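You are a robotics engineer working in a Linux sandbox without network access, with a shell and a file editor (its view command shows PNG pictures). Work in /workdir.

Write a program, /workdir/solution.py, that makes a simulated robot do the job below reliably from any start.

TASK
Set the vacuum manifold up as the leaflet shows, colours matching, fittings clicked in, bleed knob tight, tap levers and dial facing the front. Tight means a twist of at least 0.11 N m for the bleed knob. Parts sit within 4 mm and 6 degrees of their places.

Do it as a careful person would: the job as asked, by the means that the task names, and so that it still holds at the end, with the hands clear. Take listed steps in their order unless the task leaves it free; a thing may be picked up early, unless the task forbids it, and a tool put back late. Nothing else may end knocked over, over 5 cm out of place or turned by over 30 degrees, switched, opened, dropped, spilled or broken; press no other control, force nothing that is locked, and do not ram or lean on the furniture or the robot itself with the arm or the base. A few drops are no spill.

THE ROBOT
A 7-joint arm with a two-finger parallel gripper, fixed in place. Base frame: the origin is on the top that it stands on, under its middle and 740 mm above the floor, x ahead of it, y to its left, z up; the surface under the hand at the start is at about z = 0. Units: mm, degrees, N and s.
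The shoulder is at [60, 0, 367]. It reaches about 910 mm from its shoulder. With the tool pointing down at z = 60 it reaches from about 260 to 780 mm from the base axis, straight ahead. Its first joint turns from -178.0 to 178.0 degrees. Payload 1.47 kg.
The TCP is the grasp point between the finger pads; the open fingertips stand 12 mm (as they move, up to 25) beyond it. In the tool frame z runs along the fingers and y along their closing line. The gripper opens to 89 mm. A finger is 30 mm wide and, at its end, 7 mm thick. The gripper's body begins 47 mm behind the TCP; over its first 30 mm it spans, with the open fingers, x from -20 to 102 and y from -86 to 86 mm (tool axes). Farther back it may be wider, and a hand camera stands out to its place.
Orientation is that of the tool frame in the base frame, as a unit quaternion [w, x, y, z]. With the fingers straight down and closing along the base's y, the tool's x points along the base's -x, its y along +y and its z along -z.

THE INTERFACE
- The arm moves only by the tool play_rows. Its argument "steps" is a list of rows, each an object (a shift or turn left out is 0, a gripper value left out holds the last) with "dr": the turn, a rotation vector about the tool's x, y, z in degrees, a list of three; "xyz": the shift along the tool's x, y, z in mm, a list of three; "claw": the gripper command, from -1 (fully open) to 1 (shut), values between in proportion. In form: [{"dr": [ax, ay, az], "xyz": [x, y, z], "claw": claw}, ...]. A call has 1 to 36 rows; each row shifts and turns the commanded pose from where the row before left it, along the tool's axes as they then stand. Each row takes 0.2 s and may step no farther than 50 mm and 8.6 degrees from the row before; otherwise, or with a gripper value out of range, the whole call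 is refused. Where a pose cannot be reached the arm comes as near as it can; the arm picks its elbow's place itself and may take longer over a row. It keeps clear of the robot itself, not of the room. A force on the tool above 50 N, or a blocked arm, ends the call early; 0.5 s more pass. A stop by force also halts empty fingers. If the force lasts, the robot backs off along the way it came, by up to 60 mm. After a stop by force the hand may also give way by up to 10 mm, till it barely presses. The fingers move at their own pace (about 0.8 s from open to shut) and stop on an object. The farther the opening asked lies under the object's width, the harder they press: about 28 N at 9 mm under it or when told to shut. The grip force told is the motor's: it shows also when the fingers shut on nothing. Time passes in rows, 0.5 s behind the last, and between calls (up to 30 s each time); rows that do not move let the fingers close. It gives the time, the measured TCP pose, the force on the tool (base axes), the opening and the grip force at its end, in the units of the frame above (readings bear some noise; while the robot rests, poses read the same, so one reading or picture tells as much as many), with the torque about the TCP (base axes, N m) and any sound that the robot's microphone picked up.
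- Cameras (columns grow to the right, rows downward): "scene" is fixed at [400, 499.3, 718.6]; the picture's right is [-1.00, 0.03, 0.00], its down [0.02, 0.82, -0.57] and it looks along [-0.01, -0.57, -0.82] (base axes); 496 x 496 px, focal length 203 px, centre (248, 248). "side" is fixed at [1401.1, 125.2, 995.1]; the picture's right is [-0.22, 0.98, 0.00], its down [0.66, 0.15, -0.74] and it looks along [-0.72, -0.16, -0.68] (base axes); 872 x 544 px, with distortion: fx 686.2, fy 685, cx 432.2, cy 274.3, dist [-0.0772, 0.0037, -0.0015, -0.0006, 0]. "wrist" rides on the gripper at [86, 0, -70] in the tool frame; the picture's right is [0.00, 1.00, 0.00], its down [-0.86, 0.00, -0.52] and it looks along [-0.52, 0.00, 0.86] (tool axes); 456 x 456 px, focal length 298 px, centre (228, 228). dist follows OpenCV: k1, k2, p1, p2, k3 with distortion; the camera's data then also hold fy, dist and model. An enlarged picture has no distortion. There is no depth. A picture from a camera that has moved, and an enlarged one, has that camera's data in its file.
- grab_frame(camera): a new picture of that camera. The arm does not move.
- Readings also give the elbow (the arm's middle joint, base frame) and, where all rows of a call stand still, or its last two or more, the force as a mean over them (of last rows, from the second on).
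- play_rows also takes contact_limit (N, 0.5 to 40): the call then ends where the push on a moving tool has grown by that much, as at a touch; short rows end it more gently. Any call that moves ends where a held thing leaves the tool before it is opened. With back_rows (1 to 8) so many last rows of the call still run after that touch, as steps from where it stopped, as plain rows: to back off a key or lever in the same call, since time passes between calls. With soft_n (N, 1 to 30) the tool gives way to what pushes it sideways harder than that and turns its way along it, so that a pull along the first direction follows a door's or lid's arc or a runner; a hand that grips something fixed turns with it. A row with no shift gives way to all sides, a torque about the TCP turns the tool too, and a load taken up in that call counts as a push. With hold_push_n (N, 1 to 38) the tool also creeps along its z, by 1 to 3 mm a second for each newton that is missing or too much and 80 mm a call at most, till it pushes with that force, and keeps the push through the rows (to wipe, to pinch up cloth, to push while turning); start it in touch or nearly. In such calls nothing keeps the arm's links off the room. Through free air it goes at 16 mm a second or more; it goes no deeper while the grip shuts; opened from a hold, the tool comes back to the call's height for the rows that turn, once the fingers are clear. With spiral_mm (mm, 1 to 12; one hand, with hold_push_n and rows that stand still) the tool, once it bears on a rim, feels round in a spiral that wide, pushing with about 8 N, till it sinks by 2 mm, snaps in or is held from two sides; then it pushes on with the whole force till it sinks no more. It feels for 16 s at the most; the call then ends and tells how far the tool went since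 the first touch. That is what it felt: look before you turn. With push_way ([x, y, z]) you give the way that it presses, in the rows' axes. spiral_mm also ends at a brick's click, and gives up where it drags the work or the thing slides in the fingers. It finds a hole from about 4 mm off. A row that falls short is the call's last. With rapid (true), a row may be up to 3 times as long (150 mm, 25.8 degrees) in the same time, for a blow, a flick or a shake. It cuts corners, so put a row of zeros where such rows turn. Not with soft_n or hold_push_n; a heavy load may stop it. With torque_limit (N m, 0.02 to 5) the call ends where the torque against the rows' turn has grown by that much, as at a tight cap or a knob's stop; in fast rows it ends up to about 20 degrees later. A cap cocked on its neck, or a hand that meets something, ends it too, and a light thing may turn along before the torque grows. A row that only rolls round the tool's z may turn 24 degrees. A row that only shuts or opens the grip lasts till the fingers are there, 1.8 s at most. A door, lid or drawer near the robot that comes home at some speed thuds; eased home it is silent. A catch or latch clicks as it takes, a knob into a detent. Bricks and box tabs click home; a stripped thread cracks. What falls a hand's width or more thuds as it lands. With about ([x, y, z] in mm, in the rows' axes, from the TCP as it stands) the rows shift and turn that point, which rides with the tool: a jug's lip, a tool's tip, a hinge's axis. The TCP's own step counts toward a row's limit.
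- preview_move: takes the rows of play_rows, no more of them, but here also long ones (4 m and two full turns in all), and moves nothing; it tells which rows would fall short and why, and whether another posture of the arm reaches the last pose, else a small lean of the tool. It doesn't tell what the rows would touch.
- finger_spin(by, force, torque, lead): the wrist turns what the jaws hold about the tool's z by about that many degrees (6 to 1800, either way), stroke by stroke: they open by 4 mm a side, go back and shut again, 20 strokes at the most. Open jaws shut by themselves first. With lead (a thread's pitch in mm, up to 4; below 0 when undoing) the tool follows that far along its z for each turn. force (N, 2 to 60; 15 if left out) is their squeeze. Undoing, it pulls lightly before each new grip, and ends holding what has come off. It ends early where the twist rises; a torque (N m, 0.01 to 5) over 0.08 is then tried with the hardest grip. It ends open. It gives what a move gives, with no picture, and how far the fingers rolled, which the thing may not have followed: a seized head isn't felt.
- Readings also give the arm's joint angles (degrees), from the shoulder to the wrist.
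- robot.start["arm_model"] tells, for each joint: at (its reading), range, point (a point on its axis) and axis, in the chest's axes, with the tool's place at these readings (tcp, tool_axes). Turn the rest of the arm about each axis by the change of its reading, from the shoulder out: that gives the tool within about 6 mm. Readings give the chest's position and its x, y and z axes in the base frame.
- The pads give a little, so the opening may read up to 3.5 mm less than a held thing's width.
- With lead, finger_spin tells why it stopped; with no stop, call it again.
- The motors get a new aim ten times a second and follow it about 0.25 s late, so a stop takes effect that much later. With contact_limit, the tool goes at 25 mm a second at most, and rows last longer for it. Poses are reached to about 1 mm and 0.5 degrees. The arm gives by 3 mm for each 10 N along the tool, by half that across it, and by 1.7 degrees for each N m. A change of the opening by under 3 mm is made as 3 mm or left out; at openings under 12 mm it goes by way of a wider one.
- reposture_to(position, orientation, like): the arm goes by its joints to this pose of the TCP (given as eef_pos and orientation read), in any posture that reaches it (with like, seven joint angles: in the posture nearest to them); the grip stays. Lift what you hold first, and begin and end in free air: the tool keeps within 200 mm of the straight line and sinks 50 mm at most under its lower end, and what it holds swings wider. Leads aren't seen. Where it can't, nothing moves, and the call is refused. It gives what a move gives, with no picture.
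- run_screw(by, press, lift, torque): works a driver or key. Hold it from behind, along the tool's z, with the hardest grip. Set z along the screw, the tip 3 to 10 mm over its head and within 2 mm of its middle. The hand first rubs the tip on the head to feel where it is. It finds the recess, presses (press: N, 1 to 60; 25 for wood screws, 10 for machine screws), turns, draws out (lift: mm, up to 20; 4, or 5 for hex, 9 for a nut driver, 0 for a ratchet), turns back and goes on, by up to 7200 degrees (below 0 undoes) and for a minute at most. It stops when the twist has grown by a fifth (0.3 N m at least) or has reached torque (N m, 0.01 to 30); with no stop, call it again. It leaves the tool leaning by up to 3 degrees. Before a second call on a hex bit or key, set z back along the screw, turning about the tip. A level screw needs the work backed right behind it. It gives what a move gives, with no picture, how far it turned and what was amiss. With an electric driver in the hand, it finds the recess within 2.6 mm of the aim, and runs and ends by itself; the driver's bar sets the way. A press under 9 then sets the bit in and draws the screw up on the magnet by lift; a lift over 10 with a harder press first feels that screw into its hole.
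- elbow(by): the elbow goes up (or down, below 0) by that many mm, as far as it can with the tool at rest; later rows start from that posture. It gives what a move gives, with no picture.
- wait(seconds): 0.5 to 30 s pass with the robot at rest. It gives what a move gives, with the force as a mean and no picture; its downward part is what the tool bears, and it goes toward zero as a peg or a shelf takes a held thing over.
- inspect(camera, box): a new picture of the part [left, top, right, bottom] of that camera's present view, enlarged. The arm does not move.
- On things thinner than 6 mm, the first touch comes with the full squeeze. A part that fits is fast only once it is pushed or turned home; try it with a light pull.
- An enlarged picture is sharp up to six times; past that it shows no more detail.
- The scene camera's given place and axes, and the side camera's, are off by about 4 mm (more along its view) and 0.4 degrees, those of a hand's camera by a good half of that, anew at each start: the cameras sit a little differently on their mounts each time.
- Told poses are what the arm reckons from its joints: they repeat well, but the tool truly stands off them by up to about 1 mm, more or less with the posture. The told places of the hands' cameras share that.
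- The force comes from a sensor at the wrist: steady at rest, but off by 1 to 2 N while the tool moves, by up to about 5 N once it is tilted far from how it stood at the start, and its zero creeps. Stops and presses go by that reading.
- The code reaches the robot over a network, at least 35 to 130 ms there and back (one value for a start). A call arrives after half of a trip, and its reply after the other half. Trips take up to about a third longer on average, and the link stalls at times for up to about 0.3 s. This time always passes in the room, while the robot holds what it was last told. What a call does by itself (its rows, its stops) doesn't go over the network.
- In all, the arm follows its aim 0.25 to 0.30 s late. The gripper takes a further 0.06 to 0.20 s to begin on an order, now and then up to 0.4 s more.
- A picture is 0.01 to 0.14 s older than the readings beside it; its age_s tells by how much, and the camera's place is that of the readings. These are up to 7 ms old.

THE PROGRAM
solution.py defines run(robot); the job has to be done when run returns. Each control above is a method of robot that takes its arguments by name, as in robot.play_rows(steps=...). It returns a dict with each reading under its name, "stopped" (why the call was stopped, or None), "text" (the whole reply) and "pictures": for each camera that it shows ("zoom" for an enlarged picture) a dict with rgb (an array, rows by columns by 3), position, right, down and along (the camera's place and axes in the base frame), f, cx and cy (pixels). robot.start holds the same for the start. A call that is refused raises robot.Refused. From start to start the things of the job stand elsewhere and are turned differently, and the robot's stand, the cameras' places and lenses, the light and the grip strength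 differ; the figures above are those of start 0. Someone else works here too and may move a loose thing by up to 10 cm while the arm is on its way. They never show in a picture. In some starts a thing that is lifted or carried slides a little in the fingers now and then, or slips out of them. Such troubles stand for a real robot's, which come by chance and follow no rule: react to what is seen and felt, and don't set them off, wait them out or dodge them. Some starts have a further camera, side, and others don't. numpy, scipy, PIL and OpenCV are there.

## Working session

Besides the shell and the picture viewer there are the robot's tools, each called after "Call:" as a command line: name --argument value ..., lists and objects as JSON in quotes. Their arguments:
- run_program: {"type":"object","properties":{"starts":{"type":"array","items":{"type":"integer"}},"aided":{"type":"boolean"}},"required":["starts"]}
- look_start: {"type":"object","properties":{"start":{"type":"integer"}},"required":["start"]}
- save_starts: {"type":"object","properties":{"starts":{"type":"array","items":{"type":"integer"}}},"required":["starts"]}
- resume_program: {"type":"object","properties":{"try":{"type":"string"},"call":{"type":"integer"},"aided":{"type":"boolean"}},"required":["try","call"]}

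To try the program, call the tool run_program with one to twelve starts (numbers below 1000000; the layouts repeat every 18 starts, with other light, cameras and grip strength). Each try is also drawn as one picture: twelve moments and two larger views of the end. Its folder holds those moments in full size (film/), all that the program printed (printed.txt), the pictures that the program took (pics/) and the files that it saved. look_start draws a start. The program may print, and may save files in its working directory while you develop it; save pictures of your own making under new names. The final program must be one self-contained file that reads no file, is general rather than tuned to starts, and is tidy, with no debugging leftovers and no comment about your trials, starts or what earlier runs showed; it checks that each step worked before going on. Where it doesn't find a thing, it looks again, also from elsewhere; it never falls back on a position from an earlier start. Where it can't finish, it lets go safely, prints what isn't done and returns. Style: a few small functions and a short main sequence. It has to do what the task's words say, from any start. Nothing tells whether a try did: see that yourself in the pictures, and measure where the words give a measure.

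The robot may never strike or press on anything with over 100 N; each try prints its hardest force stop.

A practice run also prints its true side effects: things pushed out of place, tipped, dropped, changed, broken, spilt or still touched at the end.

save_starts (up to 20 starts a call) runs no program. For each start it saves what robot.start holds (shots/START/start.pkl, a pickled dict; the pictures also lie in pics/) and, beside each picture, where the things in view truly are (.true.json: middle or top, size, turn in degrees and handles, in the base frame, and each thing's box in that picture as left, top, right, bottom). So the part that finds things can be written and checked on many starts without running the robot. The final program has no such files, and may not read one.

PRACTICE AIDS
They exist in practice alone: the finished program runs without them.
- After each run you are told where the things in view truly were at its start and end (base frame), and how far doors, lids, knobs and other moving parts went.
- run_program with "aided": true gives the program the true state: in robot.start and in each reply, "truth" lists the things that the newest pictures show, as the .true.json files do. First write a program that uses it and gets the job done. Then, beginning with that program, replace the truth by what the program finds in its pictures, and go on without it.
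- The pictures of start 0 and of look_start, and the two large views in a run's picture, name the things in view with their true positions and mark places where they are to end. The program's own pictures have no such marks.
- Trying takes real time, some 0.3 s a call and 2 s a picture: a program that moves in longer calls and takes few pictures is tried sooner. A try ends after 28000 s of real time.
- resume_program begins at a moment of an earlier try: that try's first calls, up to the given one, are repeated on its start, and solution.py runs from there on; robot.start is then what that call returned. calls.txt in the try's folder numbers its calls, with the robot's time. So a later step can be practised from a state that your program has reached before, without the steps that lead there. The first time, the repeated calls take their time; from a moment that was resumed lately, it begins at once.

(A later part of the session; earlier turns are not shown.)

```bash
cd /workdir; ls; wc -l src/*.py
```

```text
dev
pics
runs
shots
solution.py
src
start0
   83 src/a_geometry.py
  169 src/b_models.py
  364 src/c_vision.py
  107 src/d_arm.py
  127 src/e_room.py
  204 src/f_station.py
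  176 src/g_plan.py
   97 src/h_seats.py
  362 src/i_steps.py
 1689 total
```

```bash
cd /workdir; cat src/h_seats.py src/i_steps.py
```

```text
# ---------------------------------------------------------------- where the parts belong

# For each kind: what takes it, the height of its foot there when it is home, and how far the foot is then sunk in.
SEATS = {
    "carrier": ("manifold", TANK_FLOOR, TANK_RIM - TANK_FLOOR),
    "vial": ("carrier", 4, 28),
    "lid": ("manifold", TANK_RIM - 21, 21),
    "knob": ("manifold", BAR_TOP - 7, 7),
    "nipple": ("manifold", BAR_TOP - 12, 12),
    "gauge": ("manifold", BAR_TOP - 11, 11),
    "tap": ("lid", 43 - 8, 8),
    "cartridge": ("tap", 35 - 8, 8),
}
DROP_IN = ("carrier", "vial", "lid")
# The parts that have to face the front: how far down the fingertips go to turn them, and the width there.
FLATS = {"gauge": ((0, 0, 50), 22), "tap": ((0, -4.7, 12), 22)}


def host(station, part):
    kind = SEATS[part.kind][0]
    return station.manifold if kind == "manifold" else station.part(kind, part.colour)


def seat(station, part):
    """The part's pose when it is home."""
    base = host(station, part)
    x, y = (BAR_X[part.kind], BAR_Y) if part.kind in BAR_X else (0, 0)
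    if part.kind in ("vial", "tap"):
        x = PORT_X[part.colour]
    pose = base.pose if base is station.manifold or base.done else seat(station, base)
    return pose @ shift(x, y, SEATS[part.kind][1])


def places(station, part):
    """The poses in which to put the part in, with a cost where it would have to be turned afterwards."""
    angles = {"lid": [0], "carrier": [0, 180]}.get(part.kind, range(0, 360, 15))
    return [(5 * (angle != 0 and part.kind in FLATS), seat(station, part) @ turn(Z, angle)) for angle in angles]


def offset(station, part):
    """How far the part is from its seat: along x, y and z, and about them."""
    return untwist(inv(seat(station, part)) @ part.pose)


def in_hole(station, part):
    return part.pose is not None and (np.abs(offset(station, part)[:3]) < (5, 5, 9)).all()


def move_with_fittings(station, thing, pose):
    for part in station.parts:
        if host(station, part) is thing and in_hole(station, part):
            move_with_fittings(station, part, pose @ inv(thing.pose) @ part.pose)
    thing.pose = pose


def follow_manifold(station):
    """Looks for the manifold around its last place."""
    manifold = station.manifold
    if station.aim_camera(apply(manifold.pose, (0, BAR_Y, 0)), 520):
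        for score, found in sightings(manifold, [station.wide_view()], [])[:1]:
            if score > SURE:
                move_with_fittings(station, manifold, found.pose)


def sight_hole(station, part):
    """Measures where the part's hole is now: the lid and the carrier have play, and the manifold stands loose."""
    base = station.part("lid") if part.kind == "cartridge" else host(station, part)
    hole = apply(seat(station, part), (0, 0, SEATS[part.kind][2]))
    if part.kind in LARGE:
        hole = apply(base.pose, (0, BAR_Y, BAR_TOP))
    station.arm.open_to(FULLY_OPEN)
    views = station.look_over(hole, 85, (0, 180, 270, 90), 10)
    found = fit(base, views, (3, 3, 0.05, 0.02, 0.02, 1), reaches=(8, 5, 3, 1.5, 0.8)) if views else base
    note_host(station, base, found, views)
    if likeness_in(found, views) < 0.35:
        follow_manifold(station)
        raise Setback(f"the {base} is not where it was")
    move_with_fittings(station, base, found.pose)


def look_at_seat(station, part):
    """Looks for the part in its hole, and notes just how it stands; returns the views of it, if it is there."""
    home = part.at(seat(station, part))
    station.arm.open_to(FULLY_OPEN)
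    sides = ((0, 180, 270, 90), 10) if part.kind in DROP_IN else ((225, 315, 270, 180, 0), 40)
    views = station.look_over(home.middle(), 140 if part.kind in LARGE else 60, *sides)
    options = [home.at(raised(home.pose, 5 * (part.kind == "knob" and not part.done)) @ turn(Z, angle))
               for angle in range(0, 360, 15 if part.kind in FLATS else 360)]
    leeway = (4, 4, 3, 1, 1, 2 if part.kind in LARGE else 8 if part.kind in FLATS else 0.1)
    fitted = [fit(option, views, leeway) for _, option in ranked((likeness_in(o, views), o) for o in options)[:3] if views]
    for score, found in ranked((likeness_in(option, views), option) for option in fitted)[:1]:
        note_seen(station, part, found, views)
        if score > 0.42:
            part.pose = found.pose
            return views
    return []

# ---------------------------------------------------------------- taking and leaving

def hover(station, part, grasp):
    station.arm.open_to(grasp.wide)
    pose = part.pose @ grasp.tool
    station.travel(raised(pose, max(50, 95 - hand_floor(pose, grasp.wide))))


def grip(station, part, grasp):
    """Goes down onto a part from just above it and shuts the fingers on it."""
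    arm, pose = station.arm, part.pose @ grasp.tool
    station.tried.append(pose)
    arm.move(raised(pose, 12), 10, contact_limit=8)
    arm.move(pose, 3, contact_limit=8)
    arm.open_to(0)
    if abs(arm.width - grasp.width + 1) > 3.5:
        arm.open_to(grasp.wide)
        raise Setback(f"the fingers did not shut on the {part} as they should")
    grasp.tool = grasp.first = grasp.tool @ twist(untwist(inv(pose) @ arm.pose) * (1, 0, 1, 0, 1, 0))
    station.held, station.grasp, station.taken_from = part, grasp, part.pose


def pick(station, part, grasp, views):
    """Takes a loose part and lifts it till it is free to go."""
    arm = station.arm
    hover(station, part, grasp)
    view = station.close_view(part.cloud())
    found = resting_fit(part, views + [view], (3, 1.5, 0.8))
    note_hover(station, found, view)
    if likeness_in(found, [view]) < 0.4 and view.shows(found.cloud()).mean() > 0.5:
        raise Setback(f"the {part} has moved")
    part.pose = found.pose
    grip(station, part, grasp)
    arm.move(raised(arm.pose, 15), 5)
    way = (station.cluttered_room().way_out(arm.width, station.load()) - arm.pose)[:3, 3]
    if way.any():
        arm.move(shift(way) @ arm.pose, 5, contact_limit=8)
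        station.taken_from = shift(way) @ station.taken_from


def has_slid(station):
    """Sees how the part sits in the fingers now, and tells whether that has changed much."""
    station.check_hold()
    grasp, view = station.grasp, station.close_view(station.held.cloud())
    before = station.held.at(view.tool @ inv(grasp.tool))
    found = fit_in_hand(before, view)
    note_grasp(station, view, before, found)
    grasp.tool = inv(found.pose) @ view.tool
    return np.abs(untwist(inv(before.pose) @ found.pose)).max() > 2


def bring_over(station, place, height):
    """Brings the held part well above a place, and tells whether it is still held as it was."""
    station.travel(raised(place @ station.grasp.tool, max(height + 30, 110 - place[2, 3])))
    return not has_slid(station)


def release(station):
    arm = station.arm
    arm.open_to(station.grasp.leave)
    station.held = None
    arm.move(raised(arm.pose, 20), 5)
    arm.move(raised(arm.pose, 40))


def put_down(station, place):
    """Puts the held part down on the bench."""
    arm, grasp, pose = station.arm, station.grasp, station.arm.pose
    if np.linalg.norm((pose - place @ grasp.tool)[:2, 3]) > 3 or pose[2, 3] > (place @ grasp.tool)[2, 3] + 20:
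        bring_over(station, place, 20)
        pose, room = place @ grasp.tool, station.cluttered_room()
        if hand_floor(pose, grasp.width) < 0.8 or room.gap(pose, grasp.leave) < 0.5 or room.posture(pose) is None:
            pose = place @ grasp.first
        station.travel(raised(pose, 110))
        arm.move(raised(pose, 30), 15)
    arm.slide(raised(arm.pose, (place @ grasp.first - arm.pose)[2, 3] - 8), 3, contact_limit=4)
    station.check_hold()
    release(station)


def back_off(station):
    """After a setback: puts a part that is still held back where it came from, and lifts the hand clear."""
    arm = station.arm
    with suppress(Setback):
        if station.held:
            station.check_hold()
            station.grasp.leave = station.grasp.wide
            if arm.pose[2, 3] > (station.taken_from @ station.grasp.first)[2, 3] + 20:
                arm.slide(raised(arm.pose, 25), 4, contact_limit=10)
            put_down(station, station.taken_from)
    with suppress(Setback):
        if station.held:
            arm.slide(raised(arm.pose, -hand_floor(arm.pose, arm.width)), 4, contact_limit=4)
            station.held.pose = arm.pose @ inv(station.grasp.tool)
            release(station)
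    with suppress(Setback):
        arm.move(raised(arm.pose, np.clip(110 - hand_floor(arm.pose, arm.width), 40, 110)), 10)
        arm.open_to(FULLY_OPEN)


# ---------------------------------------------------------------- putting in

def carry(station, place):
    """Brings the held part over its hole. If it slides in the fingers, the hand may have to stand another way there."""
    part, grasp = station.held, station.grasp
    for _ in range(4):
        if bring_over(station, place, SEATS[part.kind][2]):
            return place
        _, leave, place = best_place(station.cluttered_room(), part, grasp, places(station, part))
        if place is None:
            break
        grasp.leave = leave
    raise Setback(f"the {part} has slid too far in the fingers")


def lower(station, place):
    """Lowers the held part till it touches something, and returns its height above the place."""
    arm = station.arm
    station.check_hold()
    height = station.held.pose[2, 3] - place[2, 3]
    if arm.slide(raised(arm.pose, -height - 7), 2 + max(height, 0) // 12, contact_limit=4):
        raise Setback(f"there is nothing under the {station.held}")
    station.check_hold()
    note(station, place, "down")
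    return station.held.pose[2, 3] - place[2, 3]


def probe(station, place, aside):
    """Lifts the held part clear of its hole's rim, and lowers it so much beside the place."""
    arm, goal = station.arm, raised(place @ station.grasp.tool, SEATS[station.held.kind][2] + 5)
    if arm.pose[2, 3] < goal[2, 3]:
        arm.move(raised(arm.pose, (goal - arm.pose)[2, 3]), 3, contact_limit=8)
    arm.move(shift(aside) @ goal, 5, contact_limit=7)
    return lower(station, place)


def work_in(arm):
    """Presses a tight fit together, harder only once it gives way. Tells whether it has sunk in."""
    top = arm.pose[2, 3]
    for force in (8, 13, 18, 24):
        if not arm.clicked() and (force < 20 or arm.pose[2, 3] < top - 2):
            arm.press(force, 10, soft_n=1.5)
            note_press(force, arm.pose[2, 3] - top)
    sunk = arm.pose[2, 3] < top - 2
    arm.press(1, 8, soft_n=1.5)
    return sunk or arm.clicked()


def insert(station, place):
    """Puts the held part into its hole, trying round about if it lands on the rim."""
    arm, part = station.arm, station.held
    place = carry(station, place)
    note_state(station, f"{part} over")
    enough = min(0.55 * SEATS[part.kind][2], 8)
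    if part.kind == "knob":
        enough = probe(station, place, -11 * station.manifold.pose[:3, 0]) - 0.8
    arm.heard.clear()
    for number in range(13):
        left = probe(station, place, 0.95 * number ** 0.5 * turn(Z, 137.5 * number)[:3, 0])
        if part.kind == "cartridge":
            if work_in(arm):
                break
        elif left > 2.5:
            arm.press(6, 10, soft_n=1)
            arm.press(1, soft_n=1)
            left = lower(station, place)
        if left < enough:
            break
        if number % 4 == 1:
            arm.move(raised(arm.pose, SEATS[part.kind][2] + 10 - left), 3, contact_limit=8)
            place = carry(station, place)
    else:
        raise Setback(f"the {part} does not go in")
    release(station)
    facing = np.abs(untwist(inv(seat(station, part)) @ place)).max() < 1
    part.pose = place if part.kind in FLATS else seat(station, part)
    part.square = part.kind not in FLATS or (facing and station.grasp.width == FLATS[part.kind][1])
    part.done = part.kind in DROP_IN or arm.clicked()


def plan(station, part, aside):
    """The grasp with which to move a part, where to, and whether that is its hole rather than a stop on the way."""
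    room, goals = station.cluttered_room(part), places(station, part)
    cost, grasp, place = NO_WAY if aside else plan_transfer(room, part, goals)
    if cost > 5.5 + 5 * (part.kind in FLATS) and part.detours < 3:
        _, way_round, stop = plan_detour(room, station.manifold, part, goals, min(cost + 2, 22))
        if way_round:
            return way_round, stop, False
    return grasp, place, True


def make_room(station, part):
    """Moves the loose part that lies nearest to this one out of the way."""
    tree = cKDTree(part.cloud())
    near = [(-tree.query(other.cloud())[0].min() - 25 * other.detours, other) for other in station.known(part)
            if other in station.parts and not in_hole(station, other)]
    if not near or ranked(near)[0][0] < -70:
        raise Setback(f"the fingers cannot get at the {part}")
    other = ranked(near)[0][1]
    other.detours += 1
    bring(station, other, aside=True)


def bring(station, part, aside=False):
    """Takes a loose part to its hole, or else to where it can be gripped better."""
    if not aside:
        sight_hole(station, part)
    views = station.examine(part) or look_at_seat(station, part) or station.search(part)
    part.done, part.square = False, part.kind not in FLATS
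    if in_hole(station, part):
        return
    part.pose = squared(part).pose
    grasp, place, direct = plan(station, part, aside)
    if grasp is None:
        return None if aside else make_room(station, part)
    note_plan(station, part, grasp, place, direct)
    pick(station, part, grasp, views)
    if direct:
        insert(station, place)
    else:
        put_down(station, place)
        part.detours += 1
    station.tried.pop()


# ---------------------------------------------------------------- making fast

def from_above(station, part, tip, opening, yaws, turns=(0,)):
    """The tool's best pose on a part in its hole, pointing down with its tip at a spot, with room for some turns."""
    room, options = station.room(part), []
    for yaw in yaws:
        tool = shift(tip) @ turn(Z, yaw) @ turn(Y, 180) @ shift(0, 0, -fingertip(opening))
        poses = [part.pose @ turn(Z, angle) @ tool for angle in turns]
        first = room.posture(poses[0])
        if first is not None and room.posture(poses[-1], first) is not None:
            gap = min(room.gap(pose, opening, 10) for pose in poses)
            if gap > 0.5:
                options.append((gap - abs(first[6] - station.arm.joints[6]) / 200, tool))
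    if not options:
        raise Setback(f"the fingers cannot get at the {part}")
    return ranked(options)[0][1]


def check_standing(station, part):
    if not look_at_seat(station, part):
        part.pose, part.done = None, False
        raise Setback(f"the {part} is not seen in its hole")


def turn_to_front(station, part):
    """Grips a fitting that stands in its hole by its flat faces, and turns it."""
    check_standing(station, part)
    arm, (tip, width) = station.arm, FLATS[part.kind]
    askew = heading((inv(seat(station, part)) @ part.pose)[:3, 0])
    back = np.clip(-askew, -100, 100)
    part.pose = seat(station, part) @ shift(0, 0, 1.5 * (not part.done)) @ turn(Z, askew)
    goal = part.pose @ turn(Z, back)
    tool = from_above(station, part, tip, width + 10, (0, 180), np.linspace(0, back, 13))
    grasp = Grasp(tool, width, width + 20, width + 10)
    hover(station, part, grasp)
    grip(station, part, grasp)
    station.held = None
    turned = all(arm.slide(goal @ tool, contact_limit=15, torque_limit=0.5) for _ in range(2))
    note(station, goal, "turned")
    release(station)
    part.pose, part.square = goal, turned and back == -askew
    station.tried.pop()


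def push_home(station, part):
    """Presses a part into its hole with the shut fingertips, no harder than it takes to click."""
    arm, points = station.arm, CLOUDS[part.kind]
    top = points[np.linalg.norm(points[:, :2], axis=1) < 10, 2].max()
    pose = part.pose @ from_above(station, part, (0, 0, top), 0, range(0, 360, 30))
    arm.open_to(0)
    station.travel(raised(pose, 60))
    arm.move(raised(pose, 14), 10, contact_limit=6)
    arm.heard.clear()
    if arm.slide(raised(pose, -6), 2, contact_limit=4) or arm.pose[2, 3] > pose[2, 3] + 8:
        part.pose = None
        raise Setback(f"the {part} does not stand in its hole")
    for force in (10, 20, 28, 34, 38, 38):
        if not part.done:
            arm.press(force, 7, soft_n=2)
            part.done = arm.clicked() or part.kind in DROP_IN
            note_press(force, (arm.pose - pose)[2, 3])
    part.done = part.done or (arm.pose - pose)[2, 3] < 1
    arm.press(1, 8, soft_n=2)
    arm.move(raised(arm.pose, 50), 10)


def tighten(station, knob):
    """Screws the knob in by short strokes, for which the hand has room beside the tank."""
    arm = station.arm
    knob.pose = seat(station, knob)
    pose = knob.pose @ from_above(station, knob, (0, 0, 18), 42, (90, 270), (-20, 20))
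    arm.open_to(42)
    station.travel(raised(pose, 70))
    arm.move(raised(pose, 4), 6, contact_limit=8)
    for stroke in range(70):
        arm.move(raised(pose, max(4 - stroke / 9, 0)) @ turn(Z, -20), contact_limit=10)
        arm.call("finger_spin", by=40, force=15, torque=0.15, lead=1)
        if "torque asked for" in arm.text:
            knob.done = True
            note(station, None, f"tight after {stroke}")
            break
    arm.move(pose, contact_limit=10)
    arm.move(raised(pose, 70), 10)
    if not knob.done:
        knob.pose = None
        raise Setback("the knob does not get tight")


def confirm(station, part):
    """Looks whether the part is home and faces the front; where it does not, that step is to be done again."""
    if part.kind == "vial":
        return True
    check_standing(station, part)
    off = offset(station, part)
    part.square = part.kind not in FLATS or abs(off[5]) < 5
    part.done = off[2] < 3
    if part.done and part.square:
        part.pose = seat(station, part) @ twist(off * (1, 1, 0, 0, 0, 1) * (part.kind in LARGE))
    return part.done and part.square


# ---------------------------------------------------------------- the job

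def advance(station, part):
    """Does the next thing that the part needs. Tells whether it is finished."""
    if not in_hole(station, part):
        bring(station, part)
    elif not part.square:
        turn_to_front(station, part)
    elif not part.done:
        (tighten if part.kind == "knob" else push_home)(station, part)
    else:
        return confirm(station, part)
    return False


def persist(station, step, *arguments, tries=14):
    """Repeats a step till it tells that it is finished, backing off after each setback."""
    for _ in range(tries):
        try:
            if step(station, *arguments):
                return True
        except Setback as setback:
            print(f"Trying again: {setback}.")
            back_off(station)
    return False


def run(robot):
    station = Station(robot)
    to_do = list(station.parts)
    if persist(station, Station.take_stock, tries=3):
        while to_do and persist(station, advance, to_do[0]):
            to_do.pop(0)
    back_off(station)
    print("Not done: " + ", ".join(map(str, to_do)) if to_do else "The manifold is set up.")
```

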